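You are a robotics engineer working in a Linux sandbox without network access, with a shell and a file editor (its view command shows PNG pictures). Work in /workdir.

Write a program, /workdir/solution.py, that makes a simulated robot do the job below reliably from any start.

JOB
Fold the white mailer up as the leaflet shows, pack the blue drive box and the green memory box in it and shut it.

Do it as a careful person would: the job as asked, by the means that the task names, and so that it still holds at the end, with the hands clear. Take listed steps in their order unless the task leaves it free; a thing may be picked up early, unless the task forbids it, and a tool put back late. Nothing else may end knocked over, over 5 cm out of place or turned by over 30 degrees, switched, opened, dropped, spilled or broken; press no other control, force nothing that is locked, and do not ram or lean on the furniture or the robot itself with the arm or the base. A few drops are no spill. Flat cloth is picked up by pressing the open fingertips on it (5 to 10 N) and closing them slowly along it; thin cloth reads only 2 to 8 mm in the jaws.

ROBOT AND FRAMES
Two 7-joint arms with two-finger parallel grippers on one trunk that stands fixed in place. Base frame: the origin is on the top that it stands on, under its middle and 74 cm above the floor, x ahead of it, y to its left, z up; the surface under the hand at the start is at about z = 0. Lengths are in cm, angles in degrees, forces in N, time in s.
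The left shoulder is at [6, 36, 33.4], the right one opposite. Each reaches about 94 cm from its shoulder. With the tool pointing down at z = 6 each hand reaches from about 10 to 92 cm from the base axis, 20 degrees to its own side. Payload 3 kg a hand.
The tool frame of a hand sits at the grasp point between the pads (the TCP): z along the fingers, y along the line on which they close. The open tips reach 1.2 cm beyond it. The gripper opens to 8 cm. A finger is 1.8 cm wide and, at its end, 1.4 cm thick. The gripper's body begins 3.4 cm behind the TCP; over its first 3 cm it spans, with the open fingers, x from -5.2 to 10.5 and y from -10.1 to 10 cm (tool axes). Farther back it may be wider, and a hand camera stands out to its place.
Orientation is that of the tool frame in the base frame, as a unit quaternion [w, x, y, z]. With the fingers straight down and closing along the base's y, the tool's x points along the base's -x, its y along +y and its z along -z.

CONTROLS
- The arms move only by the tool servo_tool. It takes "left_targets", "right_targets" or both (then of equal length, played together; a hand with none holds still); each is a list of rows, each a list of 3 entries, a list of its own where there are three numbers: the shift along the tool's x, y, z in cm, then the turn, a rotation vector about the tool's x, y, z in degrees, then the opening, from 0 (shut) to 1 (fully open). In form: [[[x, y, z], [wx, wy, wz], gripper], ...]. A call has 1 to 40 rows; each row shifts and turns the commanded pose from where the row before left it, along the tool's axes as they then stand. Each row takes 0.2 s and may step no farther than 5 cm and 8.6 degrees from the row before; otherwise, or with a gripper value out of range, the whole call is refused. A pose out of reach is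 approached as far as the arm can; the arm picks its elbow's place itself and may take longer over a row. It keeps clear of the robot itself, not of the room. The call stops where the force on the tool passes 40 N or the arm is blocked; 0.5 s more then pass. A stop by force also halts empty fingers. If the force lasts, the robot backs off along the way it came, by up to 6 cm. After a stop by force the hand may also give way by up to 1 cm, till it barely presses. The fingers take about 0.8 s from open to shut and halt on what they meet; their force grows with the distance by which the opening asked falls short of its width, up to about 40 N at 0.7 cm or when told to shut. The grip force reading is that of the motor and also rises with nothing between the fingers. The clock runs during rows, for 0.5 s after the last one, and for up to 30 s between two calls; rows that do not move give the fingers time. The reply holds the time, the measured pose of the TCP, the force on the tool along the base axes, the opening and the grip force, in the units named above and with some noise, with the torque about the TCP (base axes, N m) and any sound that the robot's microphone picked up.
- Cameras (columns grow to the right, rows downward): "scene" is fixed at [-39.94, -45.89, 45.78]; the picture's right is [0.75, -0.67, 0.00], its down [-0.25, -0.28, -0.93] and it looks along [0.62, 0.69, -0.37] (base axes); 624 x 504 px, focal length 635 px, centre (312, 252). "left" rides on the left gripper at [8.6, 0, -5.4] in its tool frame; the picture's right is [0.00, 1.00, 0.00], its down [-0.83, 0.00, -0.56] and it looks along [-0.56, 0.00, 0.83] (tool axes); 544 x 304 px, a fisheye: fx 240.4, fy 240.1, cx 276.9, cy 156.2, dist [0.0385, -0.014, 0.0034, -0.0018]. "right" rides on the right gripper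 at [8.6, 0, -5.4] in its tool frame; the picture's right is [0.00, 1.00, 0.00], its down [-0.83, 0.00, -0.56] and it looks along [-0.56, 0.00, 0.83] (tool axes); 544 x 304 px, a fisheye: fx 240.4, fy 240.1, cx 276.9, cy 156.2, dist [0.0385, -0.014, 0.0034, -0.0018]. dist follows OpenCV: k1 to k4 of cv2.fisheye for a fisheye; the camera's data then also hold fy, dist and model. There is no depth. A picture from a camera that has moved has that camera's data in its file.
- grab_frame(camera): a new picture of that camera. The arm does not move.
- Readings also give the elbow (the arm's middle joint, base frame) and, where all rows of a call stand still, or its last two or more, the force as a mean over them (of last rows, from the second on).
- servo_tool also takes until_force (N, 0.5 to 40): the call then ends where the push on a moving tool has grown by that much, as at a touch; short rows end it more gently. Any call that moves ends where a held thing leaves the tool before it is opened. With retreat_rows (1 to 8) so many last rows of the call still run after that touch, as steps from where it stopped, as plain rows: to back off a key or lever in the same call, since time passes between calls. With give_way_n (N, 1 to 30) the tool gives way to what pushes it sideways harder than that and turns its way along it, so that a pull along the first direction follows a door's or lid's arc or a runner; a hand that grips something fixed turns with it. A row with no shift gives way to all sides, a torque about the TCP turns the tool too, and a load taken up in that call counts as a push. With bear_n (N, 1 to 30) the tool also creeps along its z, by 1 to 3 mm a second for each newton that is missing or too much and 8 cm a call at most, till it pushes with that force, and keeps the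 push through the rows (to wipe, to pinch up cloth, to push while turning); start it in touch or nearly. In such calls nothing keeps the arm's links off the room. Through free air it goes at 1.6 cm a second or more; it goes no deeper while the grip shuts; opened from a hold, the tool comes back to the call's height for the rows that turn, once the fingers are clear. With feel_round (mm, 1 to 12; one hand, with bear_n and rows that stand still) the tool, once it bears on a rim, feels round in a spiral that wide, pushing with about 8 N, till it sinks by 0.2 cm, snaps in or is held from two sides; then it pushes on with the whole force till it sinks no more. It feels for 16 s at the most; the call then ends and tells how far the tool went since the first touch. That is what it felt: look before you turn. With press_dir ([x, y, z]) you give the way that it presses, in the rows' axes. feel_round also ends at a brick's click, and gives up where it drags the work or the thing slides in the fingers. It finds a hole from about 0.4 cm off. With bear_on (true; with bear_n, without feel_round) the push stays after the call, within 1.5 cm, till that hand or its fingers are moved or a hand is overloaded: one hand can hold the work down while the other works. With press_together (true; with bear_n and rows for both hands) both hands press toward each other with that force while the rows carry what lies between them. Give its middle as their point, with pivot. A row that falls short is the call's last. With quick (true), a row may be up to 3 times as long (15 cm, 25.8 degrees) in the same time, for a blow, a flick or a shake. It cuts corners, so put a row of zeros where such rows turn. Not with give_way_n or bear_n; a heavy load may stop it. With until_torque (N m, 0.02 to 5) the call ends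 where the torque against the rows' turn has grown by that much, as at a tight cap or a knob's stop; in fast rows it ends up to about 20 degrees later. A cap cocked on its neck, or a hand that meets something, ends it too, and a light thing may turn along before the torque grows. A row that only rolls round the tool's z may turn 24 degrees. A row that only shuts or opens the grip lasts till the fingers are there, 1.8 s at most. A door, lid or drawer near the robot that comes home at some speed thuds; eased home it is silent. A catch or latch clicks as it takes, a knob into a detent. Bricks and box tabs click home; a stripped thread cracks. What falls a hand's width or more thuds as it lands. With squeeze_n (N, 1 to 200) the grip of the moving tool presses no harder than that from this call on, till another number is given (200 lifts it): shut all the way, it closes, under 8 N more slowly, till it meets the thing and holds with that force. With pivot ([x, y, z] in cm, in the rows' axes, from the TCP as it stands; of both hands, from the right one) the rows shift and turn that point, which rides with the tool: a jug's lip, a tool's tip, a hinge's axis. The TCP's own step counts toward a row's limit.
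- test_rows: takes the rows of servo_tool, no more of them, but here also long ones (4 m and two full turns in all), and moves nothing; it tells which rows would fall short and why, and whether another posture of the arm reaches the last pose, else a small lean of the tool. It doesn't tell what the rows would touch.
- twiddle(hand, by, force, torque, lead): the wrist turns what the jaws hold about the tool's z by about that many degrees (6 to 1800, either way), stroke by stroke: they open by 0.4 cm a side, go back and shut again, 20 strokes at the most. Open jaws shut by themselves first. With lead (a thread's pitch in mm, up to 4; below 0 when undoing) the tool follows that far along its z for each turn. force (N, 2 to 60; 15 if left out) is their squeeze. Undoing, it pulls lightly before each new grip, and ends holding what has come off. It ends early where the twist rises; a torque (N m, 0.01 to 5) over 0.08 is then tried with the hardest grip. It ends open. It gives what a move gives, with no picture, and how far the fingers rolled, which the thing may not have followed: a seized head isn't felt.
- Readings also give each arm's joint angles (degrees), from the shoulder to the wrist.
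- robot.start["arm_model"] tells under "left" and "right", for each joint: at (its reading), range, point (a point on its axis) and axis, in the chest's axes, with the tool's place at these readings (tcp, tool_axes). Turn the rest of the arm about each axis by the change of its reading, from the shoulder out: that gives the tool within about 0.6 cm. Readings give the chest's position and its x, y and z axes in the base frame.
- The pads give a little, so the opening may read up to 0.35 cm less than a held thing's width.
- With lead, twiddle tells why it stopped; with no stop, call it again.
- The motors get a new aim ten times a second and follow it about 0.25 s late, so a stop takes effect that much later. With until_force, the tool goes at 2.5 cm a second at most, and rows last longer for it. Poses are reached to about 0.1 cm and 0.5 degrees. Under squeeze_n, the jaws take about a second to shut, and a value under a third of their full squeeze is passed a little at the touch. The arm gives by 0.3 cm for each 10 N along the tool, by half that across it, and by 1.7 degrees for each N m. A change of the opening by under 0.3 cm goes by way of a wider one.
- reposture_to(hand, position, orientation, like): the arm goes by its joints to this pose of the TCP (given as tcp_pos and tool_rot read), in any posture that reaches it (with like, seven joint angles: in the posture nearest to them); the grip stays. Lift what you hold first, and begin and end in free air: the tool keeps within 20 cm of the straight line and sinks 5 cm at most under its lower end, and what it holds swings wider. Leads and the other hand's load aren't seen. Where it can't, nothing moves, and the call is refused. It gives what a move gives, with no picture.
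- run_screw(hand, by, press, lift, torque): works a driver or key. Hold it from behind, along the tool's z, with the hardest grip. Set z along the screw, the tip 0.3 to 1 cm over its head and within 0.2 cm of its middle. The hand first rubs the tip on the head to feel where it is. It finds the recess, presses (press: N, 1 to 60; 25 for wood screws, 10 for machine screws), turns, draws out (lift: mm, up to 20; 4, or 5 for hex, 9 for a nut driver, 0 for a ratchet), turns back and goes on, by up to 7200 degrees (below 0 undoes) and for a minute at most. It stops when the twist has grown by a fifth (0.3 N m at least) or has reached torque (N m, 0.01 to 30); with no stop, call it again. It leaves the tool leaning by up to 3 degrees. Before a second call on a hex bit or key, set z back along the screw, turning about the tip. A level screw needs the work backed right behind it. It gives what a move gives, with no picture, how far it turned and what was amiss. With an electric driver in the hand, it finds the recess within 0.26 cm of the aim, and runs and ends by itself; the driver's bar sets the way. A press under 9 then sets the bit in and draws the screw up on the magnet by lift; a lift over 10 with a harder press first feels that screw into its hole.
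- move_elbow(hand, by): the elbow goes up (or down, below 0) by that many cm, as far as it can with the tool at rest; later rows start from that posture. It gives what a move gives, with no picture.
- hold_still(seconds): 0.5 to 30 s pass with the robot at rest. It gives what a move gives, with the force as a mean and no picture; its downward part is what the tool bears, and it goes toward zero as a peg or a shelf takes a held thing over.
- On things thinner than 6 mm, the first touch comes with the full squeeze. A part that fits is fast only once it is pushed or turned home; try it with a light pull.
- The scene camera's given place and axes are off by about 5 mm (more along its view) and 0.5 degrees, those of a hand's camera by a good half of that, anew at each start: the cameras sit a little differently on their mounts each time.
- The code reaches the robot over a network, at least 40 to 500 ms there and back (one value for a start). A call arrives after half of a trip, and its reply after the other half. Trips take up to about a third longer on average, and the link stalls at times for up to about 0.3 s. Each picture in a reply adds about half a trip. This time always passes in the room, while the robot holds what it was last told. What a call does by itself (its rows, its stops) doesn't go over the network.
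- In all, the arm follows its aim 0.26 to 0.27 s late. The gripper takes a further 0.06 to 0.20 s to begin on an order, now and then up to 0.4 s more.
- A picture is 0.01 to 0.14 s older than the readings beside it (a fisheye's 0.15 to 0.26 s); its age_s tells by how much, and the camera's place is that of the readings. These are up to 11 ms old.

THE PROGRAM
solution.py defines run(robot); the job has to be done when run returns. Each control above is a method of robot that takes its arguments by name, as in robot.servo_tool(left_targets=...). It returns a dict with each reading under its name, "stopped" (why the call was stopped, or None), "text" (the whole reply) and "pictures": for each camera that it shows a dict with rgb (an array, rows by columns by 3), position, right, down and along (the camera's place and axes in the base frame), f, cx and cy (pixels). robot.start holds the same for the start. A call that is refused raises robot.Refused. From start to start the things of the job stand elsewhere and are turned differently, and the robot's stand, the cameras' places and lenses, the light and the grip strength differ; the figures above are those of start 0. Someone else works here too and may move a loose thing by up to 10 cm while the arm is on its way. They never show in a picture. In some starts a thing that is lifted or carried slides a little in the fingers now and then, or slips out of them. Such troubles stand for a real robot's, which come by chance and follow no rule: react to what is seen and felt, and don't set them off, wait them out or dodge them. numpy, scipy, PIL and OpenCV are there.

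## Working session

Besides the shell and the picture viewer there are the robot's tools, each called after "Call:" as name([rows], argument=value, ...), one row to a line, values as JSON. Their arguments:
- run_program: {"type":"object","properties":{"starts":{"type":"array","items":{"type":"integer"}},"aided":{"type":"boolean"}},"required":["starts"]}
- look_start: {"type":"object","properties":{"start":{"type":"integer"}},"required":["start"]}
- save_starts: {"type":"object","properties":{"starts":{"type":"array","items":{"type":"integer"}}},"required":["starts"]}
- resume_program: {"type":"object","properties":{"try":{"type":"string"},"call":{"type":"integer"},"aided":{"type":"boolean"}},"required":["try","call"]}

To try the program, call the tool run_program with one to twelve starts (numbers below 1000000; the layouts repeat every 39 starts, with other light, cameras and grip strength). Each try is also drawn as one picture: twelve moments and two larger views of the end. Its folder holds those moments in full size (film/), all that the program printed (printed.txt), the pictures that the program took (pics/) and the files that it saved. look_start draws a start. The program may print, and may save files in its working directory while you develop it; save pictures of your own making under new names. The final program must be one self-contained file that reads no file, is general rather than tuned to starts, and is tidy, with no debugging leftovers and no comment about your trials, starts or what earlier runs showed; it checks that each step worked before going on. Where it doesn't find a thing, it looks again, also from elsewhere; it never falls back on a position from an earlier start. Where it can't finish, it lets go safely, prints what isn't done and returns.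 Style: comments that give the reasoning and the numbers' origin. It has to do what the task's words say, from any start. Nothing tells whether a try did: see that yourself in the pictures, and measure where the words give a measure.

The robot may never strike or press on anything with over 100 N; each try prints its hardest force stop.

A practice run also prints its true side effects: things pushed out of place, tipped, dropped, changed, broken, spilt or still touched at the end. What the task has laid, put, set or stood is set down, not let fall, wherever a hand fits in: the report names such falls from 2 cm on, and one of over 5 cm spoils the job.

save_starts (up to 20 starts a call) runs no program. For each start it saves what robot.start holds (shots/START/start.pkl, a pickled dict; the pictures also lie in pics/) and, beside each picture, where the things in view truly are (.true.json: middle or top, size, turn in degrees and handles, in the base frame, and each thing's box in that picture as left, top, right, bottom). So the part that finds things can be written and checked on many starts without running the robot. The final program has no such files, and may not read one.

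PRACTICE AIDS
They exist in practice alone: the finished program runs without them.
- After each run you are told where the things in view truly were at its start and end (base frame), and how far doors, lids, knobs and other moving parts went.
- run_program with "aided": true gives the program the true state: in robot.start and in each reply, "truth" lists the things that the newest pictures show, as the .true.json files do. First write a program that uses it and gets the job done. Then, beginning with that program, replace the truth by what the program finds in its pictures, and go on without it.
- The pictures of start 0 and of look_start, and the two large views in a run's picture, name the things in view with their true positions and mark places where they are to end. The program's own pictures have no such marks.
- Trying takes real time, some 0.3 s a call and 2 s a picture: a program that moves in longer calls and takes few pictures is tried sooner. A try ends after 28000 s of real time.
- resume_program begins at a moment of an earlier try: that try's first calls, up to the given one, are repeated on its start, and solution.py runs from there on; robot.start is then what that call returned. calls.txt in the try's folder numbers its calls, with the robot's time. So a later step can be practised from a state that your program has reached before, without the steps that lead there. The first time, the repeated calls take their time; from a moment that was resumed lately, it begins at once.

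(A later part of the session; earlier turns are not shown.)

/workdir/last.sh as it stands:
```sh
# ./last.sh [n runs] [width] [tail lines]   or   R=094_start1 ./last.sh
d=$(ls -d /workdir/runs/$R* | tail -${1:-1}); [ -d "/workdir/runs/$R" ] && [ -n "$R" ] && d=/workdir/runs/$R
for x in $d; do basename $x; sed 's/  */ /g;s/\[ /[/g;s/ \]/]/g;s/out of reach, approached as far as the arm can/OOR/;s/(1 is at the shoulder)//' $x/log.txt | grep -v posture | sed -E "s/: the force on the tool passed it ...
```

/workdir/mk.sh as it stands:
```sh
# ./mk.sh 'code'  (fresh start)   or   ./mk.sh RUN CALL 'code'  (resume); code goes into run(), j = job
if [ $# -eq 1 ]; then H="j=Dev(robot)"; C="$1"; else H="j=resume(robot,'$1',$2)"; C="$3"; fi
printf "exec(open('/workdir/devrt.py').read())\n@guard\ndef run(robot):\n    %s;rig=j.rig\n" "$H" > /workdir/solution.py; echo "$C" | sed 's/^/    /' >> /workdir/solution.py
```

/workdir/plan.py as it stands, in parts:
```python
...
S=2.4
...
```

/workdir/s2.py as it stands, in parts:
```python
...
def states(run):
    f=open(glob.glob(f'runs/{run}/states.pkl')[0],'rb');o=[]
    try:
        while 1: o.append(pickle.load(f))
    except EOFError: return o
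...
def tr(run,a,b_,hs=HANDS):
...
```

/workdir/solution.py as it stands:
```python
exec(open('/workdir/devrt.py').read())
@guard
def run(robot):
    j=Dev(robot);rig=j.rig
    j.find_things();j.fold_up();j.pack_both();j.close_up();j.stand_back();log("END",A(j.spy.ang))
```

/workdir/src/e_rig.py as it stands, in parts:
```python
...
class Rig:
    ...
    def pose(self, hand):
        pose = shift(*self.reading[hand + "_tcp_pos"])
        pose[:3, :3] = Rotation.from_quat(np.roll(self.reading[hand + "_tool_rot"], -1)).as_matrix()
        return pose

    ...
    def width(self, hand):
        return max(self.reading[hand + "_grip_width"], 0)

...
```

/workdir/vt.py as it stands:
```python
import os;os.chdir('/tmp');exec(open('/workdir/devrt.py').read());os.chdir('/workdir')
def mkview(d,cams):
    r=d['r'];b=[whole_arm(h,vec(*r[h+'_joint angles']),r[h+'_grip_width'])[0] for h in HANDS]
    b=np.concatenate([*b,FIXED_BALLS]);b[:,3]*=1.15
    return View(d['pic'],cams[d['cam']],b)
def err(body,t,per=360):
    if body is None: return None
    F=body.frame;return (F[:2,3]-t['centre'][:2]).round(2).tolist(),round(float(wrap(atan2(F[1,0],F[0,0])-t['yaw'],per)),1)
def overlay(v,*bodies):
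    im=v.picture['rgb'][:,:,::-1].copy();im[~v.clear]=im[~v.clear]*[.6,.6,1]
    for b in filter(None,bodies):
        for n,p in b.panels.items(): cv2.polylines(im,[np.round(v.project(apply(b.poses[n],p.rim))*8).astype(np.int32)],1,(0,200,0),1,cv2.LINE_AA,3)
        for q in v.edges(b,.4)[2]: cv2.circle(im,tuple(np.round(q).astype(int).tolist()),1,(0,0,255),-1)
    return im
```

```bash
cd /workdir && R=106_start1018 ./last.sh 1 220 | grep -A8 -B6 '263>>'; cat > t3.py <<'E'
from s2 import *
for r in states('106_start1018'):
    if 256<=r['n']<=275: print(r['n'],r['left_joint angles'],r['left_tcp_pos'],r['left_elbow'],r['right_tcp_pos'],r['stopped'])
E
python3 t3.py; sed -n 256,275p runs/106_start1018/calls.txt | cut -c1-200
```

```text
206 t606 L2.7 L2.9 see [26.8 4.3 94.9] | lbe79
227 t664 R2.4 see [26.6 4.6 94.8] lo28 | lt4 lo22
234 t682 L2.8 see [26.8 4.8 105.5] | lt4 lo22
 244>> heard: click, click
256 t743 R2.4 r24:0.37 see [26.4 4.9 105.4] lo90 lt89 li90 | true [0. -0.3 -0.4]
256 <transfer green L1.5 tilt0 [40. -36. -136.] [26. 5. 105.]
 263>> the left upper arm leant on something, up to 41 N
 263>> stopped in row 6 (left hand): the arm was blocked (upper arm on something outside); the commanded pose is now the measured one
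! 263 packing the green box: stopped in row 6 (left hand): the arm was blocked (upper arm on something outside); the
273 t782 L1.7 see [26.4 4.9 105.4] | true [-0.1 -0.7 -1.4] T7 lt86 L19
! 273 packing the green box: the mailer does not look as it should
279 t794 see [27.7 5.2 104.1] F91 B78 L25 T-15 rfe84 rbe86 ro93 | true [-0. 0.6 -0.1] T7 B84 L19 F84
289 t837 R2.3 see [20.9 -0. 64.7] L28 | T6 B84 L15
289 <transfer green R2.0 tilt0 [41. -36. -136.] [21. -0. 65.]
301 t871 R2.7 see [21. -0. 64.6] | T6 B84 L15
301 <transfer blue L1.7 tilt0 [35. 23. -90.] [21. -0. 65.]
257 [-15.9, -29.9, 3.5, 141.1, -6.0, 102.0, -13.1] [31.1, 43.99, 36.72] [-2.29, 33.31, 64.76] [25.87, 8.63, 27.75] None
258 [-15.9, -29.9, 3.5, 141.1, -6.0, 102.0, -13.1] [31.1, 43.99, 36.72] [-2.29, 33.31, 64.76] [31.13, -43.99, 36.7] None
259 [32.5, 1.4, 5.5, 122.9, 30.1, 84.8, 12.8] [34.98, 0.78, 29.86] [13.28, 30.45, 64.73] [31.12, -44.0, 36.69] None
260 [67.1, 54.4, -1.1, 70.9, 12.1, 76.7, 78.3] [29.77, -27.03, 7.48] [17.82, 7.77, 45.28] [31.11, -44.0, 36.69] None
261 [63.7, 69.2, 1.8, 43.2, -1.6, 67.8, 108.6] [40.35, -36.13, 9.17] [20.08, 6.95, 36.92] [31.13, -43.99, 36.69] None
263 [80.3, 87.8, -62.8, 30.1, 64.7, 78.5, 97.4] [40.98, -36.27, 6.12] [18.74, 5.83, 31.27] [31.13, -43.98, 36.69] stopped in row 6 (left hand): the arm was blocked (upper arm on something outside); the commanded pose is now the measured one
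264 [80.3, 87.6, -62.8, 30.1, 64.7, 78.5, 97.4] [40.91, -36.39, 6.34] [18.74, 5.83, 31.27] [31.12, -43.99, 36.69] None
265 [84.2, 80.0, -63.3, 37.6, 62.4, 82.0, 95.0] [40.88, -36.3, 13.31] [16.53, 5.15, 35.53] [31.13, -43.99, 36.69] None
266 [84.8, 80.4, -56.2, 43.6, 63.4, 88.3, 86.9] [36.95, -32.6, 6.37] [15.72, 4.7, 34.24] [31.13, -43.98, 36.69] None
267 [98.3, 51.2, -52.7, 86.8, 42.2, 89.0, 57.5] [34.74, -18.2, 15.42] [8.14, 7.71, 48.99] [31.13, -43.97, 36.69] None
268 [94.8, 1.0, -40.6, 124.0, 5.6, 88.8, 7.0] [28.35, 1.71, 27.73] [10.64, 28.74, 64.71] [31.13, -43.97, 36.69] None
270 [86.7, -6.7, -44.3, 130.5, -5.2, 88.3, 0.8] [34.4, 11.73, 27.7] [11.98, 33.97, 65.74] [31.13, -43.98, 36.69] None
272 [61.4, 20.6, -7.1, 96.9, 7.2, 96.4, 7.6] [34.32, -8.32, 27.71] [16.0, 20.01, 60.09] [31.13, -43.99, 36.69] None
274 [24.4, -8.2, 17.6, 135.2, 24.7, 80.6, 31.2] [29.54, 4.62, 27.69] [7.76, 32.52, 65.97] [31.14, -43.96, 36.69] None
256 743.3 s grab_frame
257 747.2 s servo_tool
258 750.8 s reposture_to
259 753.6 s reposture_to
260 756.2 s reposture_to
261 758.1 s reposture_to
262 758.4 s grab_frame
263 762.3 s servo_tool
264 763.6 s servo_tool
265 765.8 s servo_tool
266 771.2 s reposture_to
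267 773.5 s reposture_to
268 776.0 s reposture_to
269 776.3 s grab_frame
270 778.3 s reposture_to
271 778.7 s grab_frame
272 782.0 s reposture_to
273 782.4 s grab_frame
274 787.5 s reposture_to
275 787.9 s grab_frame
```

```bash
cd /workdir && cat > t2.py <<'E'
from s2 import *
for run in ('106_start1014','106_start1007','106_start1004','106_start1012','106_start1016'):
    print(run,[(r['n'],h[0],r[h+'_grip_width'],round(r[h+'_grip_force'])) for r in states(run) for h in HANDS if r[h+'_grip_force']>15 and r[h+'_grip_width']>.1][:60:3])
m=[]
for d in sorted(glob.glob('runs/10[0-6]_*')):
    try: S=states(os.path.basename(d))
    except Exception as e: continue
    m.append(min((r[h+'_joint angles'][3],d[5:],r['n']) for r in S for h in HANDS))
print(sorted(m)[:14])
tr('106_start1021',160,185)
E
python3 t2.py; R=106_start1021 ./last.sh 1 100 | grep -B1 -A1 click
```

```text
106_start1014 [(23, 'l', 4.34, 36), (26, 'l', 4.34, 36), (36, 'r', 4.48, 24), (82, 'l', 0.25, 36), (95, 'l', 0.28, 30), (146, 'l', 0.26, 27), (158, 'r', 4.45, 24), (189, 'r', 4.46, 24), (192, 'r', 4.46, 23), (235, 'l', 0.28, 36), (238, 'l', 0.28, 36), (241, 'l', 0.28, 36), (244, 'l', 0.28, 36), (247, 'l', 0.28, 36), (250, 'l', 0.28, 36), (253, 'l', 0.28, 36), (267, 'l', 0.3, 36), (270, 'l', 0.3, 36), (283, 'l', 0.29, 36), (286, 'l', 0.29, 36)]
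106_start1007 [(36, 'r', 4.49, 22), (39, 'r', 4.49, 22), (72, 'l', 4.4, 22), (136, 'l', 0.26, 22), (164, 'l', 0.28, 22), (199, 'l', 0.29, 23), (228, 'l', 0.27, 22), (280, 'r', 2.74, 22), (282, 'r', 2.68, 22)]
106_start1004 [(23, 'l', 4.34, 36), (26, 'l', 4.34, 35), (36, 'r', 4.42, 24), (84, 'l', 0.29, 29), (113, 'l', 0.25, 36), (149, 'r', 4.43, 23), (152, 'r', 4.43, 24), (203, 'l', 0.27, 34), (212, 'l', 0.29, 36), (215, 'l', 0.28, 36), (228, 'l', 0.28, 36), (231, 'l', 0.27, 36), (234, 'l', 0.27, 36), (236, 'l', 0.27, 36), (238, 'l', 0.27, 36), (241, 'l', 0.27, 36), (256, 'r', 4.45, 25), (267, 'l', 4.34, 24), (270, 'l', 4.34, 24), (286, 'l', 0.28, 36)]
106_start1012 [(22, 'l', 4.41, 36), (25, 'l', 4.45, 24), (45, 'r', 4.36, 22), (117, 'l', 0.29, 22), (129, 'l', 0.3, 23), (156, 'l', 0.28, 23), (206, 'l', 0.26, 22), (209, 'l', 0.26, 22), (212, 'l', 0.29, 22), (225, 'l', 0.27, 23), (228, 'l', 0.31, 23), (231, 'l', 0.31, 22), (246, 'l', 4.48, 21), (249, 'l', 4.48, 21), (260, 'r', 4.36, 22), (277, 'l', 0.26, 22), (290, 'l', 0.3, 22), (299, 'r', 0.27, 22)]
106_start1016 [(22, 'r', 4.41, 42), (25, 'r', 4.44, 28), (127, 'l', 0.27, 26), (181, 'l', 0.28, 25), (194, 'r', 4.48, 25), (203, 'l', 0.26, 26), (247, 'l', 0.27, 26), (256, 'l', 0.3, 25), (259, 'l', 0.3, 26), (262, 'l', 0.3, 25), (278, 'l', 0.28, 25), (281, 'l', 0.28, 25), (283, 'l', 0.28, 25), (285, 'l', 0.28, 25), (301, 'r', 4.48, 24), (304, 'r', 4.48, 23), (317, 'l', 4.37, 24), (333, 'l', 0.26, 26), (347, 'r', 0.29, 26), (358, 'r', 0.28, 26)]
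[(30.1, '106_start1018', 263), (44.1, '102_start28', 24), (44.5, '105_start1003', 25), (72.2, '102_start20', 316), (72.5, '100_start18', 31), (73.1, '103_start33', 2), (74.5, '106_start1017', 30), (76.1, '106_start1014', 2), (76.5, '102_start22', 2), (81.3, '100_start12', 2), (81.7, '105_start1004', 1), (81.8, '106_start1004', 1), (82.1, '103_start38', 2), (83.3, '103_start29', 2)]
161 l[23.8 -0.3 8.3] F[0 0 0] w0.0/11 
162 l[23.8 -0.3 8.3] F[0 0 0] w0.0/11 r[-15.7 -7.4 10. ] F[0 0 0] w0.4/0 
163 l[23.8 -0.3 8.3] F[0 0 1] w0.0/11 r[-8.4 -2.9 14.3] F[1 0 0] w0.4/0 
164 l[23.8 -0.3 8.3] F[0 0 0] w0.0/11 r[-7.8 1.1 10.4] F[0 0 0] w0.4/0 
165 l[23.8 -0.3 8.3] F[0 0 0] w0.0/11 r[-7.6 1.1 7.7] F[-2 0 12] w8.0/0 
166 l[23.8 -0.3 8.3] F[0 0 0] w0.0/11 r[-7.6 -0.4 7. ] F[-2 -3 21] w8.0/0 
167 l[23.8 -0.3 8.3] F[ 1 -1 0] w0.0/11 r[-7.6 -0. 5.3] F[-1 1 18] w0.3/0 
168 l[ 7.7 -0.2 5.9] F[-1 1 3] w5.0/0 r[-7.6 0. 5.3] F[-1 -2 19] w0.2/0 
169 l[ 8.6 -0.2 2.3] F[0 0 0] w1.2/0 r[-7.6 0. 5.3] F[-2 -1 20] w0.2/0 
170 l[ 8.6 -0.3 1.6] F[ 4 1 11] w1.0/8 r[-7.6 0. 5.3] F[-1 0 19] w0.2/0 
171 l[ 8.5 -0.3 1.6] F[ 8 1 18] w1.0/8 r[-7.6 0. 5.3] F[-1 0 19] w0.2/0 
172 l[ 8.4 -0.3 1.5] F[ 5 0 17] w1.2/0 r[-7.6 0. 5.3] F[-2 0 20] w0.2/0 
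173 l[ 8.4 -0.3 1.5] F[ 3 2 22] w1.2/0 r[-7.6 0. 5.3] F[-2 -1 20] w0.2/0 
174 l[ 8.5 -0.2 7.9] F[ 0 -1 0] w3.0/0 r[-7.6 0. 5.3] F[-2 -1 20] w0.3/0 
175 l[ 8.5 -0.2 7.9] F[0 1 0] w3.0/0 r[-7.7 -0.1 5.6] F[2 0 1] w0.4/0 
176 l[ 8.5 -0.3 7.9] F[1 0 1] w3.0/0 r[-7.7 1.1 10.3] F[1 0 0] w8.0/0 
177 l[ 8.5 -0.3 7.9] F[ 0 -1 0] w3.0/0 r[-20.3 6.6 6.2] F[0 1 0] w8.0/0 
178 l[ 8.5 -0.3 7.9] F[0 0 0] w3.0/0 
179 l[-3.3 1.6 26.7] F[0 0 0] w3.0/0 
181 l[-3.3 -4.8 12.4] F[1 1 0] w3.0/0 
182 l[-3.3 -4.9 8.4] F[-1 1 0] w3.0/0 
183 l[-3.3 -4.4 4. ] F[ 0 0 -1] w0.3/27 
184 l[12.1 -5.7 8.4] F[0 0 0] w3.2/0 
185 l[12.4 -0.7 26.7] F[0 0 0] w3.2/0 
160 t501 L2.7 see [29.9 -9.8 100.] ro27 | rt5 ro23
 170>> heard: click, click
180 t562 L2.8 l22:0.33 see [28.8 -10. 92.5] F84 B85 ro91 rt89 ri90 | lbe79
--
203 t632 R2.4 see [26.6 4.7 95.] lo29 | lo21 lt6
 211>> heard: click, click
223 t690 R1.9 r24:0.52 see [26.4 4.5 95.] lo90 lt89 li90 | true [0. -0.3 0.]
```

```bash
cd /workdir && ls runs/106_start1014/job2*; ./mk.sh 106_start1014 231 'j.look()
F=j.mailer.frame;hold=hold_front(1,84);p=j.plan(F,"left",hold);j.take_places(p)
rig.most_squeeze=200
for sq in (27,24,21,18,15,12,21,18,15):
    rig.most_squeeze=200
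    try:
        rig.perform("left",F,[w._replace(squeeze=sq) for w in hold[:-1]]);j.show(f"sq{sq}",["left"]);log(rig.reading["left_grip_force"])
        rig.play("left",[rig.aim["left"]]*5);log(rig.reading["left_grip_force"])
        rig.nudge("left",(0,0,-.3),.1);log(rig.feel("left",vec(0,0,-1),10));j.show("",["left"]);log(rig.reading["left_grip_force"])
    except Mishap as m: log(m)
    j.let_go("left",hold);rig.perform("left",F,hold[:1])'
```

```text
runs/106_start1014/job202.pkl
runs/106_start1014/job226.pkl
runs/106_start1014/job231.pkl
runs/106_start1014/job261.pkl
runs/106_start1014/job279.pkl
runs/106_start1014/job299.pkl
```

Call:
resume_program(try="106_start1014", call=231, aided=true)

```text
start 1014: the program ran to its end; ended at 768 s after 63 calls; force stops 0; side effects: none; picture: runs/107_start1014/film.png
truly, at the start (base frame, cm): white mailer middle [13.5, 19.3, 0.2], turned -109.0 degrees; blue drive box middle [24.1, 49.5, 0.8], turned 151.0 degrees; white mailer inside top [13.8, 19.2, 0.3], turned -109.0 degrees; green memory box middle [25.5, -16.9, 0.8], turned 48.0 degrees; mailer leaflet middle [51.1, 16.1, 13.3], turned -82.0 degrees; white mailer tuck flap middle [36.5, 11.5, 0.2], turned to -0.0 degrees (shut 90.0, open 0.0); insulating tape middle [66.0, -21.0, 1.0], turned -90.0 degrees
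truly, at the end (base frame, cm): white mailer middle [26.8, 5.3, 0.2], turned 107.0 degrees; blue drive box middle [37.0, 42.1, 0.8], turned -45.0 degrees; white mailer inside top [26.4, 5.1, 0.3], turned 107.0 degrees; green memory box middle [48.8, -20.0, 0.8], turned 0.0 degrees; white mailer right front ear middle [27.4, 14.4, 3.2], turned to 89.4 degrees (shut 90.0, open 0.0); white mailer right wall top middle [24.2, 13.4, 6.1], turned to 88.6 degrees (shut 90.0, open 0.0); white mailer front wall middle [32.2, 7.0, 3.1], turned to 83.6 degrees (shut 90.0, open 0.0); white mailer right inner wall middle [24.3, 13.0, 3.2], turned to 90.7 degrees (shut 90.0, open 0.0); white mailer right outer wall middle [24.1, 13.7, 3.1], turned to 89.5 degrees (shut 90.0, open 0.0); white mailer right lid wing middle [17.5, 12.7, 11.3], turned to 0.2 degrees (shut 90.0, open 0.0); white mailer lid middle [20.4, 3.3, 11.2], turned to -0.2 degrees (shut 90.0, open 0.0); white mailer back wall middle [21.3, 3.5, 3.1], turned to 83.6 degrees (shut 90.0, open 0.0); white mailer left front ear middle [32.7, -2.3, 3.2], turned to 77.9 degrees (shut 90.0, open 0.0); white mailer tuck flap middle [19.6, 3.0, 19.0], turned to -0.0 degrees (shut 90.0, open 0.0); white mailer left back ear middle [26.2, -4.3, 3.2], turned to 79.2 degrees (shut 90.0, open 0.0); mailer leaflet middle [51.1, 16.1, 13.3], turned -82.0 degrees
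truly, parts that move: white mailer tuck flap turns from 90 (shut) to 0 (open) degrees: -0 at the start, -0 to -0 on the way, -0 at the end; white mailer left inner wall turns from 90 (shut) to 0 (open) degrees: 0 at the start, 0 to 0.7 on the way, 0.1 at the end; white mailer left wall top turns from 90 (shut) to 0 (open) degrees: 0 at the start, -0.6 to 0.1 on the way, -0.2 at the end; white mailer left back ear turns from 90 (shut) to 0 (open) degrees: 0 at the start, 0 to 144.5 on the way, 79.2 at the end; white mailer left outer wall turns from 90 (shut) to 0 (open) degrees: -0 at the start, -0 to 1 on the way, 0.2 at the end; white mailer left lid wing turns from 90 (shut) to 0 (open) degrees: 0 at the start, -0.2 to 0.5 on the way, -0.2 at the end; white mailer left front ear turns from 90 (shut) to 0 (open) degrees: -0 at the start, -0 to 142.1 on the way, 77.9 at the end; white mailer back wall turns from 90 (shut) to 0 (open) degrees: -0 at the start, -0.3 to 89.3 on the way, 83.6 at the end
```

```bash
cd /workdir && ./last.sh 1 120
```

```text
107_start1014
233 t646 see [27.1 4.9 107.7] | lfe78 lbe79
236 sq27 l:[6.2 -5.6 4.1] F[-1. -0. 2.] w0.3 L-1 lfe78 lbe79
35.8
36.0
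[0. 0. -0.]
238 l:[6.2 -5.6 4.1] F[-2. 1. 13.] w0.3 
35.7
242 sq24 l:[6.2 -5.7 4.1] F[0. 1. 2.] w0.3 
22.2
22.5
[0. 0. -0.]
244 l:[6.2 -5.8 4.] F[-3. 0. 13.] w0.3 
22.0
248 sq21 l:[6.3 -5.7 4.1] F[1. -0. 1.] w0.3 
21.9
22.1
[0. 0. -0.]
250 l:[6.4 -5.7 4.1] F[0. 1. 14.] w0.3 
22.1
254 sq18 l:[6.2 -5.8 4.] F[-1. 0. 2.] w0.3 
18.3
18.2
[-0. -0. 0.1]
257 l:[6.3 -5.8 4.] F[-1. -1. 12.] w0.3 
18.5
261 sq15 l:[6.3 -5.8 4.] F[1. -0. 0.] w0.3 
12.8
12.8
[0. 0. -0.]
263 l:[6.3 -5.8 4.] F[-0. -1. 14.] w0.3 
11.8
267 sq12 l:[6.2 -5.7 4.1] F[-1. -0. 2.] w0.3 
14.5
14.8
[-0. -0. 0.1]
270 l:[6.2 -5.7 4.1] F[-1. -2. 14.] w0.3 
14.9
274 sq21 l:[6.1 -5.8 4.] F[0. -1. 1.] w0.3 
22.5
22.1
[-0. -0. 0.1]
277 l:[6.2 -5.8 4.] F[-3. 0. 10.] w0.3 
22.0
281 sq18 l:[6.2 -5.6 4.] F[-1. -1. 2.] w0.3 [0.4 0.2 0.3] 
17.9
18.8
[-0. -0. 0.2]
285 l:[6.2 -5.7 4.] F[1. 1. 11.] w0.3 [0.4 0.2 0.3] 
17.5
289 sq15 l:[6.2 -5.7 4.] F[-0. 1. 1.] w0.3 [0.4 0.2 -0.7] 
14.6
14.8
[0. 0. -0.]
291 l:[6.2 -5.7 4.] F[1. 2. 14.] w0.3 [0.4 0.2 -0.7] 
14.5
```

```bash
cd /workdir && cat pv.py | head -20; python3 pv.py 106_start1007:261,263,266,268; cat src/f_see.py | sed -n 1,331p
```

```text
"python3 pv.py run:n run:n ... -> /tmp/a.png"
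import sys,pickle,os
from PIL import Image
if os.path.exists('/tmp/a.png'): os.remove('/tmp/a.png')
A=[a.split(':') for a in sys.argv[1:]];A=[(r,int(n)) for r,ns in A for n in ns.split(',')]
im=Image.new('RGB',(544*min(len(A),2),304*((len(A)+1)//2)))
for k,(r,n) in enumerate(A): im.paste(Image.fromarray(pickle.load(open(f'/workdir/runs/{r}/pic{n:03d}.pkl','rb'))['pic']['rgb']),(k%2*544,k//2*304))
im.save('/tmp/a.png')
# ---------------------------------------------------------------- seeing
# The table is grey-blue, and ratios of colours do not change in shadows.  So things are found
# by their outlines against the table's colour, and models are fitted to these outlines.

CAMERA_MOUNT = shift(8.6, 0, -5.4) @ ry(-34) @ rz(90)  # in the tool frame; x right, y down
GRID = np.mgrid[-30:71.0, -75:76.0, 0:1.0][..., 0].transpose(1, 2, 0)  # the table, cm by cm


def sample(image, pixels):
    pixels = np.asarray(pixels, np.float32)
    flat = pixels.reshape(len(pixels), -1, 2)
    return cv2.remap(image, flat, None, cv2.INTER_LINEAR).reshape(pixels.shape[:-1])


def disc(radius):
    return cv2.getStructuringElement(cv2.MORPH_ELLIPSE, (2 * radius + 1,) * 2)


class Camera:
    """What is learnt about a hand's camera: its mounting error and its colour of the table."""

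    def __init__(self):
        self.error, self.table_hue = np.eye(4), None


class View:
    """One picture of a hand's camera, with the parts of the robot that hide things in it."""

    def __init__(self, picture, camera, balls):
        self.picture, self.camera = picture, camera
        self.stated = np.eye(4)
        self.stated[:3] = np.array([picture[k] for k in ("right", "down", "along", "position")]).T
        self.rgb = cv2.GaussianBlur(picture["rgb"].astype(np.float32), (0, 0), 0.7) + 4
        red, green, blue = np.log(self.rgb).transpose(2, 0, 1)
        self.hue = np.stack([blue - red, green - (blue + red) / 2], -1)
        rays = self.rays()
        self.ground = self.stated[:3, 3] - rays * self.stated[2, 3] / np.minimum(rays[..., 2:], -0.05)
        # The picture's circle ends 60 degrees off its axis.
        self.clear = rays @ self.stated[:3, 2] > cos(57)
        for ball in balls:
            toward = ball[:3] - self.stated[:3, 3]
            self.clear &= rays @ toward < np.sqrt(max(toward @ toward - ball[3] ** 2, 0)) + (
                99 if norm(toward) < ball[3] + 3 else 0)

    def rays(self):
        p = self.picture
        rows, columns = np.indices(self.rgb.shape[:2])
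        x, y = (columns - p["cx"]) / p["f"], (rows - p["cy"]) / p["fy"]
        radius = np.hypot(x, y) + 1e-9
        angles = np.linspace(0, 1.4, 200)
        angle = np.interp(radius, self.distorted(angles), angles)
        rays = np.stack([x / radius * np.sin(angle), y / radius * np.sin(angle), np.cos(angle)], -1)
        return rays @ self.stated[:3, :3].T

    def distorted(self, angle):
        return angle * np.polyval([*self.picture["dist"][::-1], 1], angle ** 2)

    def project(self, points):
        p, pose = self.picture, self.stated @ self.camera.error
        local = (points - pose[:3, 3]) @ pose[:3, :3]
        radius = norm(local[..., :2]) + 1e-9
        scale = self.distorted(np.minimum(np.arctan2(radius, local[..., 2]), 1.45)) / radius
        return local[..., :2] * scale[..., None] * (p["f"], p["fy"]) + (p["cx"], p["cy"])

    def shows(self, middle, radius):
        """Whether a disc round this point is in clear view."""
        ring = middle + radius * np.array([(cos(a), sin(a), 0) for a in range(0, 360, 30)])
        return sample(np.float32(self.clear), self.project(ring)).mean() > 0.7

    def table_hues(self):
        """Hues of what lies in the strip ahead of the robot, most of which is table."""
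        strip = (np.abs(self.ground[..., 0] - 19) < 14) & (np.abs(self.ground[..., 1]) < 40)
        return self.hue[strip & self.clear]

    def classify(self):
        blue, green = self.camera.table_hue
        self.off = self.hue - self.camera.table_hue
        # White card lies 0.3 off the table's hue, and the table varies by 0.04.
        self.thing = np.clip((norm(self.off) - 0.07) / 0.14, 0, 1).astype(np.float32)
        # This measure is linear in the light, so blur does not shift its edges.
        table = unit(np.exp(vec(-blue / 2, green, blue / 2)))
        self.contrast = norm(self.rgb - dot(self.rgb, table)[..., None] * table).astype(np.float32)
        self.evidence = (2 * self.thing - 1) * self.clear
        return self

    def coloured(self, colour):
        """Pixels with the print of the blue or the green box."""
        if colour == "green":
            return (self.off[..., 1] > 0.2) & self.clear
        return (self.off[..., 0] > 0.35) & (self.rgb[..., 2] > 1.15 * self.rgb[..., 1]) & self.clear

    def cover(self, body):
        mask = np.zeros(self.clear.shape, np.uint8)
        for name, panel in body.panels.items():
            layers = np.linspace(-panel.half, panel.half, 2 + int(panel.half * 5))
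            rims = apply(body.poses[name], panel.rim + np.outer(layers, (0, 0, 1))[:, None])
            for rim in np.round(self.project(rims) * 8).astype(np.int32):
                cv2.fillPoly(mask, [rim], 1, shift=3)
        return mask

    def edges(self, body, reach):
        """Pair points on the body's outline with the edges seen within `reach` cm of them."""
        index, local, world, across = [], [], [], []
        for k, (name, panel) in enumerate(body.panels.items()):
            pose = body.poses[name]
            sight = apply(inverse(pose), self.stated[:3, 3]) - panel.rim
            normal = unit(np.cross(panel.tangents, sight))
            normal *= np.where(dot(normal, panel.outward) < 0, -1, 1)[:, None]
            points = panel.rim + np.outer(np.sign(normal[:, 2]), (0, 0, panel.half))
            index.append([k] * len(points))
            local.append(points)
            world.append(apply(pose, points))
            across.append(normal @ pose[:3, :3].T)
        index, local, world, across = map(np.concatenate, (index, local, world, across))
        pixels = self.project(world)
        across = (self.project(world + 0.01 * across) - pixels) / 0.01
        scale, across = norm(across) + 1e-6, unit(across)
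        steps = np.arange(-26, 27.0)
        ray = pixels[:, None] + across[:, None] * steps[:, None]
        cover, clear, thing, contrast = (sample(image.astype(np.float32), ray) for image in (
            self.cover(body), self.clear, self.thing, self.contrast))
        outline = (cover[:, 29:33].max(1) == 0) & (clear[:, 24:31].min(1) > 0.9)
        # An edge has the thing on its inner side and the table 3 to 4 pixels farther out.
        fall = contrast[:, 3:-5] - contrast[:, 5:-3]
        steps = steps[4:-4]
        is_edge = ((thing[:, 3:-5] > 0.6) & (np.maximum(thing[:, 7:-1] - 0.3, thing[:, 8:]) < 0.4)
                   & (np.minimum(clear[:, 2:-6], clear[:, 8:]) > 0.9)
                   & (np.abs(steps) <= np.maximum(reach * scale, 2)[:, None]))
        best = np.argmax(fall * is_edge, 1)
        weight = np.maximum(fall, 1e-6) ** 2 * (np.abs(steps - steps[best][:, None]) <= 2)
        found = pixels + across * (weight @ steps / weight.sum(1))[:, None]
        keep = outline & is_edge.any(1)
        return index[keep], local[keep], found[keep], across[keep], outline.sum()


def refine(model, spread, views, reaches=(1.5, 0.8, 0.4)):
    """Fit model(values), a body, to the edges in the views.  `spread` tells how far each value
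    may be from zero.  Returns the body and the share of its outline that was seen."""
    spread = vec(*spread)
    values = 0 * spread

    def misses(values, matches):
        body = model(values)
        poses = np.array([body.poses[name] for name in body.panels])
        result = []
        for view, (index, local, found, across, _) in zip(views, matches):
            world = np.einsum("nij,nj->ni", poses[index, :3, :3], local) + poses[index, :3, 3]
            result.append(dot(view.project(world) - found, across))
        return np.concatenate(result)

    for reach in reaches:
        matches = [view.edges(model(values), reach) for view in views]
        for _ in range(3):  # Gauss-Newton, with little weight on edges that do not belong
            miss = misses(values, matches)
            slope = np.array([(misses(values + step, matches) - miss) / 0.01
                              for step in np.diag(0.01 * spread)])
            weight = 0.3 / (1 + (miss / (3 * reach)) ** 2)
            values = values - spread * np.linalg.solve(
                slope * weight @ slope.T + np.eye(len(values)),
                slope * weight @ miss + values / spread)
    seen = np.sum(np.abs(misses(values, matches)) < 2.5)
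    return model(values), seen / max(sum(match[-1] for match in matches), 20)


def climb(score, body, size):
    """Shift and turn the body, in ever smaller steps, for as long as its score rises."""
    best = score(body)
    while size > 0.3:
        steps = np.diag(vec(1, 1, 3) * size)
        tries = [body.moved(*step) for step in (*steps, *-steps)]
        scores = [score(other) for other in tries]
        if max(scores) > best:
            best, body = max(scores), tries[np.argmax(scores)]
        else:
            size /= 2
    return body


def plan_view(views, image_of, height=0):
    """Mean over the views of image_of(view), seen from above on GRID, and where it was seen."""
    total = count = 0
    for view in views:
        pixels = view.project(GRID + (0, 0, height))
        clear = sample(view.clear.astype(np.float32), pixels) > 0.99
        total = total + clear * sample(image_of(view).astype(np.float32), pixels)
        count = count + clear
    return (total / np.maximum(count, 1)).astype(np.float32), count > 0


def footprint(points, margin):
    mask = np.zeros(GRID.shape[:2], np.uint8)
    cells = np.round(points[:, :2] - GRID[0, 0, :2]).astype(int)
    mask[tuple(np.clip(cells, 0, np.subtract(mask.shape, 1)).T)] = 1
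    return cv2.dilate(mask, disc(margin)) > 0


def distance_from(cells):
    return cv2.distanceTransform(np.uint8(~cells), cv2.DIST_L2, 5)


def find_blank(views):
    """Slide the flat blank's shape, with a rim of table round it, over the whole plan view."""
    plan = np.pad(plan_view(views, lambda view: view.evidence)[0], 31)
    best = (-np.inf,)
    for yaw in range(0, 360, 4):
        shape = np.zeros((63, 63), np.uint8)
        for panel in BLANK.values():
            rim = apply(rz(yaw), panel.rim)[:, 1::-1] + 31
            cv2.fillPoly(shape, [np.round(rim * 8).astype(np.int32)], 1, shift=3)
        rim = cv2.dilate(shape, disc(3)) - shape
        template = (shape / shape.sum() - rim / rim.sum()).astype(np.float32)
        scores = cv2.matchTemplate(plan, template, cv2.TM_CCORR)
        x, y, _ = GRID.reshape(-1, 3)[scores.argmax()]
        best = max(best, (scores.max(), x, y, yaw))
    return Body(BLANK, on_table(*best[1:]))


def calibrate(mailer, views, cameras):
    """The blank lies still while the cameras move, which reveals how they sit on their mounts."""
    def model(values):
        for camera, error in zip(cameras, values[3:].reshape(-1, 6)):
            camera.error = shift(*error[:3]) @ turn(error[3:])
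        return mailer.moved(*values[:3])

    return refine(model, [3, 3, 8] + [0.3] * 6 * len(cameras), views, (2, 1, 0.5, 0.4))


def find_box(colour, views, mailer, others, allowed):
    """The box of this colour in the allowed cells of GRID, or None.  If it has slipped from a
    hand, it may stand on its edge or lie on the mailer's rim."""
    plan = plan_view(views, lambda view: view.coloured(colour), 1.2)[0] * allowed
    plan = cv2.blur(plan, (5, 5))
    x, y, _ = GRID.reshape(-1, 3)[plan.argmax()]
    views = sorted(views, key=lambda view: norm(view.stated[:3, 3] - (x, y, 0)))
    views = [view for view in views if view.shows(vec(x, y, 1), 0)][:3]
    if plan.max() < 0.1 or not views:  # the print fills half the window, or a quarter in glare
        return None
    gains = []
    for view in views:
        gain = view.evidence.copy()
        for other in (mailer, *others):
            gain[(view.cover(other) > 0) & (gain > 0)] = 0
        gains.append(gain + 2 * view.coloured(colour))

    def score(box):
        return sum(cv2.sumElems(gain * view.cover(box))[0] for view, gain in zip(views, gains))

    def fitted(model, level):
        boxes = [Body(model, shift(x, y, level) @ rz(yaw) @ shift(along, 0.8, 0))
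                 for yaw, along in product(range(0, 360, 15), (-3, 0, 3))]
        return climb(score, max(boxes, key=score), 2)

    boxes = [fitted(BOXES[colour], 0), fitted(ON_EDGE[colour], 0), fitted(BOXES[colour], RIM)]
    over_mailer = np.all(np.abs(apply(inverse(mailer.frame), boxes[2].frame[:3, 3])[:2]) < (9.3, 6.4))
    box = max(boxes if over_mailer and mailer.angles["inner", -1] > 75 else boxes[:2], key=score)
    box, seen = refine(lambda values: box.moved(*values), (1, 1, 6), views, (0.8, 0.4))
    # Where it lies over the mailer, its outline does not show.
    over_table = np.mean(~footprint(mailer.points(), 1)[footprint(box.points(), 0)])
    return box if seen >= 0.4 * over_table else None


def learn_table(camera, views):
    """The table is the bluest thing of any size ahead of the robot."""
    hues = np.concatenate([view.table_hues() for view in views if view.camera is camera])
    camera.table_hue = np.median(hues[hues[:, 0] > np.percentile(hues[:, 0], 85) - 0.12], 0)


def find_table(views):
    """The cells of GRID in the table's rectangle, and those where bare table was seen."""
    bare = plan_view(views, lambda view: view.thing < 0.3)[0] > 0.2
    bare = cv2.morphologyEx(bare.astype(np.uint8), cv2.MORPH_OPEN, disc(2))
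    _, labels, statistics, _ = cv2.connectedComponentsWithStats(bare)
    ahead = (np.abs(GRID[..., 0] - 19) < 14) & (np.abs(GRID[..., 1]) < 40)
    parts = [k for k in np.unique(labels[ahead]) if k and statistics[k, cv2.CC_STAT_AREA] > 100]
    cells = GRID[np.isin(labels, parts)]
    low, high = np.percentile(cells, (0.3, 99.7), axis=0)
    return np.all((GRID >= low) & (GRID <= high), -1), bare > 0


def obstacle_points(cells):
    """Points that fill other things on these cells.  Their height can't be seen; they are taken
    to rise away from the robot as steeply and as high as the leaflet on its stand does."""
    image = cells.astype(np.float32)
    depth = sum(sample(image, (GRID - k * unit(GRID) - GRID[0, 0])[..., 1::-1]) for k in range(1, 15))
    return np.concatenate([GRID[cells & (2 * depth >= z)] + (0, 0, z) for z in range(0, 28, 3)])


def agreement(views, body):
    """How much better the body explains the pictures than bare table does."""
    return sum(cv2.sumElems(view.evidence * view.cover(body))[0] for view in views)


def fit_mailer(mailer, views, unsure):
    """Find the mailer near where it is believed to be.  `unsure` maps the creases that may be
    anywhere to their ranges; the others are only let creep a little."""
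    def score(body):
        return agreement(views, body)

    mailer = climb(score, mailer, 4)
    for name, (low, high) in unsure.items():
        # Where the outline does not tell, the believed angle stays.
        believed = mailer.angles[name]
        mailer = max((mailer.folded({name: angle}) for angle in (believed, *range(low, high + 1, 6))),
                     key=lambda body: score(body) - 0.6 * abs(body.angles[name] - believed))
    mailer = climb(score, mailer, 1)
    if mailer.angles["inner", 1] > 75:  # a locked side fixes the walls
        loose = ["lid"] + [name for name in ("tuck", ("wing", 1), ("wing", -1)) if mailer.angles[name] > 5]
    else:
        loose = [name for name in ("front", "back") if mailer.angles[name] > 5]
    loose = list(dict.fromkeys([*loose, *unsure]))

    def model(values):
        angles = {name: mailer.angles[name] + change for name, change in zip(loose, values[3:])}
        return Body(BLANK, mailer.frame @ on_table(*values[:3]), mailer.angles | angles)

    return refine(model, [1, 1, 4] + [6 if name in unsure else 2 for name in loose], views)


def lies_inside(view, mailer, colour):
    """Whether 3 square cm of this box's print are seen in the open mailer, and none beyond its rim.
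    Gloss washes the print out in there, so it is compared with the card round it."""
    def seen(image, spots):
        return sample(np.float32(image), view.project(apply(mailer.frame, spots)))

    channel, least = (0, 0.35) if colour == "blue" else (1, 0.09)
    hues = seen(view.hue[..., channel], np.mgrid[-7:7.1:0.5, -4.5:4.6:0.5, 2.5:3].reshape(3, -1).T)
    rim = np.mgrid[-10:11, -8:7, RIM:7].reshape(3, -1).T
    rim = rim[(np.abs(rim[:, 0]) > 8.5) | (rim[:, 1] < -6.5)]
    return np.sum(hues - np.median(hues) > least) > 12 and seen(view.coloured(colour), rim).sum() < 2
```

View /tmp/a.png

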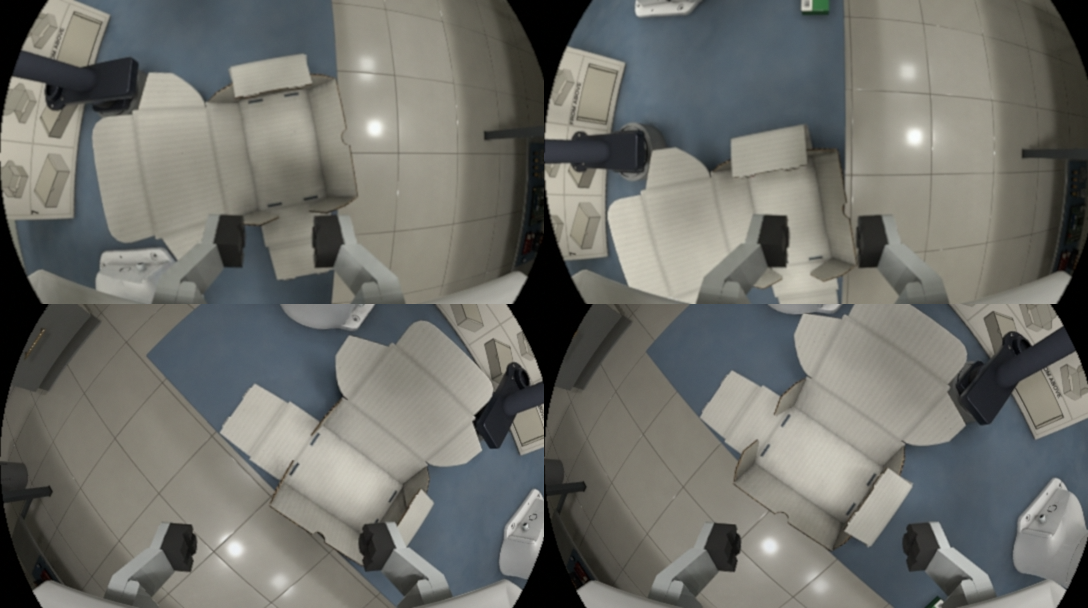

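```bash
cd /workdir && ./mk.sh 106_start1007 231 'for c in ("scene","left","right"): rig.picture(c)
log(A(j.spy.ang));log({short(k):round(v,1) for k,v in j.spy.ang.items()});j.show("now");log(spot_of(inverse(j.mailer.frame)@j.spy.M()))'
```

```text
(no output)
```

Call:
resume_program(try="106_start1007", call=253, aided=true)

```text
start 1007: the program ran to its end; ended at 675 s after 3 calls; force stops 1, the hardest at 40 N; side effects: none; picture: runs/108_start1007/film.png
truly, at the start (base frame, cm): white mailer middle [19.7, 4.5, 0.2], turned 102.0 degrees; blue drive box middle [15.4, -24.5, 0.8], turned 125.0 degrees; white mailer inside top [19.4, 4.4, 0.3], turned 102.0 degrees; green memory box middle [0.0, 22.0, 0.8], turned -47.0 degrees; white mailer left front ear middle [30.0, -4.5, 0.2], turned to -0.0 degrees (shut 90.0, open 0.0); white mailer left inner wall middle [23.5, -13.4, 0.2], turned to 0.0 degrees (shut 90.0, open 0.0)
truly, at the end (base frame, cm): white mailer middle [25.5, -5.6, 0.2], turned 87.0 degrees; white mailer inside top [25.1, -5.5, 0.3], turned 87.0 degrees; green memory box middle [31.1, 28.0, 0.8], turned -90.0 degrees; white mailer left outer wall middle [24.9, -17.3, 0.2], turned to -0.0 degrees (shut 90.0, open 0.0); white mailer left front ear middle [33.2, -16.8, 0.2], turned to 0.0 degrees (shut 90.0, open 0.0); white mailer left wall top middle [24.7, -20.6, 0.2], turned to 0.0 degrees (shut 90.0, open 0.0); white mailer right outer wall middle [26.1, 6.2, 0.2], turned to -0.0 degrees (shut 90.0, open 0.0); white mailer left inner wall middle [24.6, -23.8, 0.2], turned to -0.0 degrees (shut 90.0, open 0.0); white mailer front wall middle [33.8, -6.0, 0.2], turned to 0.0 degrees (shut 90.0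, open 0.0); white mailer back wall middle [17.2, -5.1, 0.2], turned to -0.0 degrees (shut 90.0, open 0.0); white mailer right front ear middle [34.3, 4.9, 0.2], turned to 0.0 degrees (shut 90.0, open 0.0); white mailer right wall top middle [26.3, 9.5, 0.2], turned to 0.3 degrees (shut 90.0, open 0.0); white mailer right back ear middle [17.9, 5.7, 0.2], turned to 0.0 degrees (shut 90.0, open 0.0); white mailer left back ear middle [16.8, -16.0, 0.2], turned to 0.1 degrees (shut 90.0, open 0.0); white mailer right inner wall middle [26.5, 12.7, 0.2], turned to -0.0 degrees (shut 90.0, open 0.0); white mailer lid middle [9.0, -4.7, 0.2], turned to 0.0 degrees (shut 90.0, open 0.0)
truly, parts that move: white mailer left front ear turns from 90 (shut) to 0 (open) degrees: -0 at the start, -0.2 to -0 on the way, 0 at the end; white mailer left inner wall turns from 90 (shut) to 0 (open) degrees: 0 at the start, 0 to 0 on the way, -0 at the end; white mailer right outer wall turns from 90 (shut) to 0 (open) degrees: -0 at the start, -0 to 0.2 on the way, -0 at the end; white mailer right wall top turns from 90 (shut) to 0 (open) degrees: 0 at the start, 0 to 0.3 on the way, 0.3 at the end; white mailer right front ear turns from 90 (shut) to 0 (open) degrees: -0 at the start, -0 to -0 on the way, 0 at the end; white mailer right inner wall turns from 90 (shut) to 0 (open) degrees: 0 at the start, 0 to 0 on the way, -0 at the end; white mailer right back ear turns from 90 (shut) to 0 (open) degrees: 0 at the start, -0.1 to 0 on the way, 0 at the end; white mailer front wall turns from 90 (shut) to 0 (open) degrees: 0 at the start, 0 to 0.1 on the way, 0 at the end
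```

```bash
cd /workdir && ./last.sh 1 300; python3 pv.py 108_start1007:233,234
```

```text
108_start1007

{'lo': -0.0, 'lfe': 0.0, 'lt': 0.0, 'ro': -0.0, 'li': -0.0, 'F': 0.0, 'B': -0.0, 'rfe': 0.0, 'rt': 0.3, 'rbe': 0.0, 'lbe': 0.1, 'ri': -0.0, 'L': 0.0, 'lw': 0.1}
234 now l:[9.1 -0.3 0.9] F[-1. -0. 0.] w0.0 r:[-7.7 -0. 4.2] F[-0. 0. -0.] w0.3 [4.4 1. -13.4] lfe0 ro-0 F0 B-0 rfe0 rbe0 lbe0
[4.4 1. -13.4]
```

View /tmp/a.png

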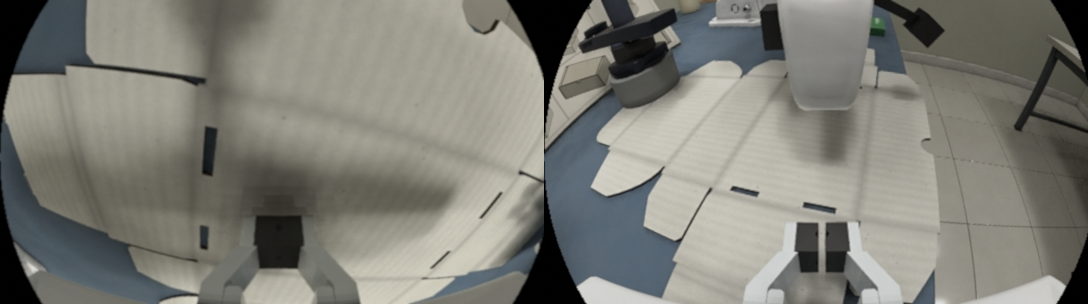

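```bash
cd /workdir && cat > t2.py <<'E'
from s2 import *
R=Rig.__new__(Rig)
for d in sorted(glob.glob('runs/10[0-6]_*')):
    try: S=states(os.path.basename(d))
    except Exception as e: continue
    out=[]
    for k,r in enumerate(S):
        if 'click' in r['text']:
            R.reading=r
            h=min(HANDS,key=lambda h:R.pose(h)[2,3])
            seq=[]
            i=k
            while True:
                R.reading=q=S[i]
                z=R.pose(h)[2,3]-TIP
                if z>3: break
                seq.append(f"{z:.1f}/{R.width(h):.2f}"+'c'*q['text'].count('click'));i-=1
            out.append(' '.join(seq[::-1]))
    if out: print(os.path.basename(d)[:3]+os.path.basename(d)[9:],round(max(r[h+'_grip_force'] for r in S for h in HANDS)),' | '.join(out))
E
python3 t2.py
```

```text
10012 33 2.3/1.19 1.7/0.94cc | 2.3/1.33 1.9/0.91cc
10013 39 2.2/1.20 1.7/0.95cc | 2.3/1.25 1.8/0.94 1.7/0.94cc
10014 29 2.1/1.19 2.1/0.93cc | 2.3/1.24 1.8/0.95cc
10015 32 2.4/1.20 2.2/0.95cc | 2.3/0.93 1.9/0.92cc
10016 44 2.3/1.22 2.3/0.94cc | 2.2/1.19 2.2/0.93 2.1/0.93cc
10017 42 2.2/1.25 2.2/0.92cc | 2.4/1.29 1.7/0.96cc
10018 27 2.2/1.20 2.2/0.94cc | 2.2/1.21 1.8/0.94cc
10019 44 2.2/1.24 2.2/0.90 2.4/1.26cc | 2.3/1.22 2.2/0.94 2.3/1.22 2.3/0.92 2.3/1.23 1.7/0.92cc
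10220 24 2.2/1.22 1.7/0.94cc | 2.4/1.26 1.8/0.94cc
10221 43 2.2/1.21 2.1/0.91 2.2/1.23 2.1/0.88 2.3/1.21 2.1/0.91 1.6/1.26cc | 2.3/1.20 2.3/0.92 2.4/1.21 2.3/0.89 2.3/0.89cc
10222 22 2.3/1.24 1.9/0.92cc | 2.3/0.94 1.8/0.95cc
10223 38 2.5/0.94cc | 2.2/1.19 1.7/0.95cc
10224 45 2.3/1.29 1.7/0.94cc | 2.3/1.22 2.2/0.93 2.4/1.21 2.3/0.90 2.3/1.22 2.3/0.93 2.3/0.93cc
10225 25 2.3/1.22 2.0/0.94cc | 2.4/1.38 1.8/0.95cc
10227 35 2.4/1.51 2.4/0.92 2.2/1.28 2.1/0.96cc | 2.3/1.17 1.7/0.93cc
10228 43 2.2/1.22 2.2/0.97cc | 2.2/1.22 2.2/0.88 2.2/0.88 2.2/1.20 2.2/0.93 2.2/0.93 2.3/1.23cc
1031 26 2.3/1.26 2.1/0.94cc | 2.2/1.18 1.7/0.93cc
10321 42 2.3/1.25 2.3/0.90 2.4/1.24 1.8/0.98cc | 2.4/1.26 1.7/0.92cc
10329 36 2.3/1.22 1.8/0.94cc | 2.4/1.19 1.7/0.95cc
10330 38 2.4/1.20 2.2/0.94cc | 2.3/1.20 1.9/0.92cc
10331 23 2.5/0.91 2.5/0.91 2.3/1.25 1.7/0.94cc | 2.4/1.34 1.8/1.02 1.8/1.02 2.3/1.31 1.7/0.94cc
10332 42 2.2/1.23 1.8/1.00 1.8/1.01 2.2/1.52 2.1/0.92 2.2/1.22 2.2/0.94 1.6/1.23cc | 2.3/1.21 1.8/0.92cc
10333 40 2.3/1.22 1.8/0.95cc | 2.2/1.29 1.8/0.94cc
10334 26 2.3/1.25 1.7/0.93cc | 2.4/1.30 1.7/0.95cc
10335 26 2.2/1.21 1.8/0.94cc | 2.3/1.36 1.7/0.95cc
10336 37 2.2/1.21 1.9/0.94cc | 2.4/1.31 1.8/0.94cc
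10337 32 2.3/2.46 2.3/2.56 2.4/1.23 1.7/0.94cc | 2.3/1.30 1.7/0.96cc
10338 31 2.3/1.21 1.8/0.96cc | 2.4/1.18 2.0/0.92cc
1051003 30 2.3/1.19 2.2/0.96cc | 2.4/0.95 1.7/0.95cc
1051004 37 2.3/1.19 1.8/0.94cc | 2.4/1.32 1.8/1.13 1.8/1.13 2.2/1.22 2.0/0.93cc
1061004 37 2.3/1.03 1.7/0.92 1.7/0.92cc | 2.2/1.19 2.2/0.92 2.2/1.21 2.2/0.87 2.2/1.22 1.9/0.96cc
1061012 36 2.2/1.24 1.8/0.94cc | 2.3/1.21 1.8/0.94cc
1061013 24 2.2/1.30cc | 2.3/1.20 1.8/0.94cc
1061014 37 2.5/1.39 1.8/1.28 1.8/1.27 2.3/1.22 1.8/0.96cc | 2.3/1.21 1.8/0.93cc
1061015 34 2.4/1.26 1.8/0.94cc | 2.4/1.23 1.9/0.94cc
1061016 42 2.2/1.21 2.2/0.93cc | 2.3/1.22 2.2/0.93cc
1061017 25 2.2/1.25 1.7/0.92cc | 2.3/1.21 1.8/0.92cc
1061018 33 2.3/1.21 2.2/0.92cc | 2.3/1.24 2.0/0.95cc
1061019 29 2.2/1.21 1.9/0.93cc | 2.4/1.25 1.8/0.93cc
1061020 42 2.3/0.96 2.0/0.97cc | 2.4/1.31 1.7/0.91cc
1061021 42 2.2/1.25 1.6/0.96cc | 2.3/1.21 2.2/0.91cc
```

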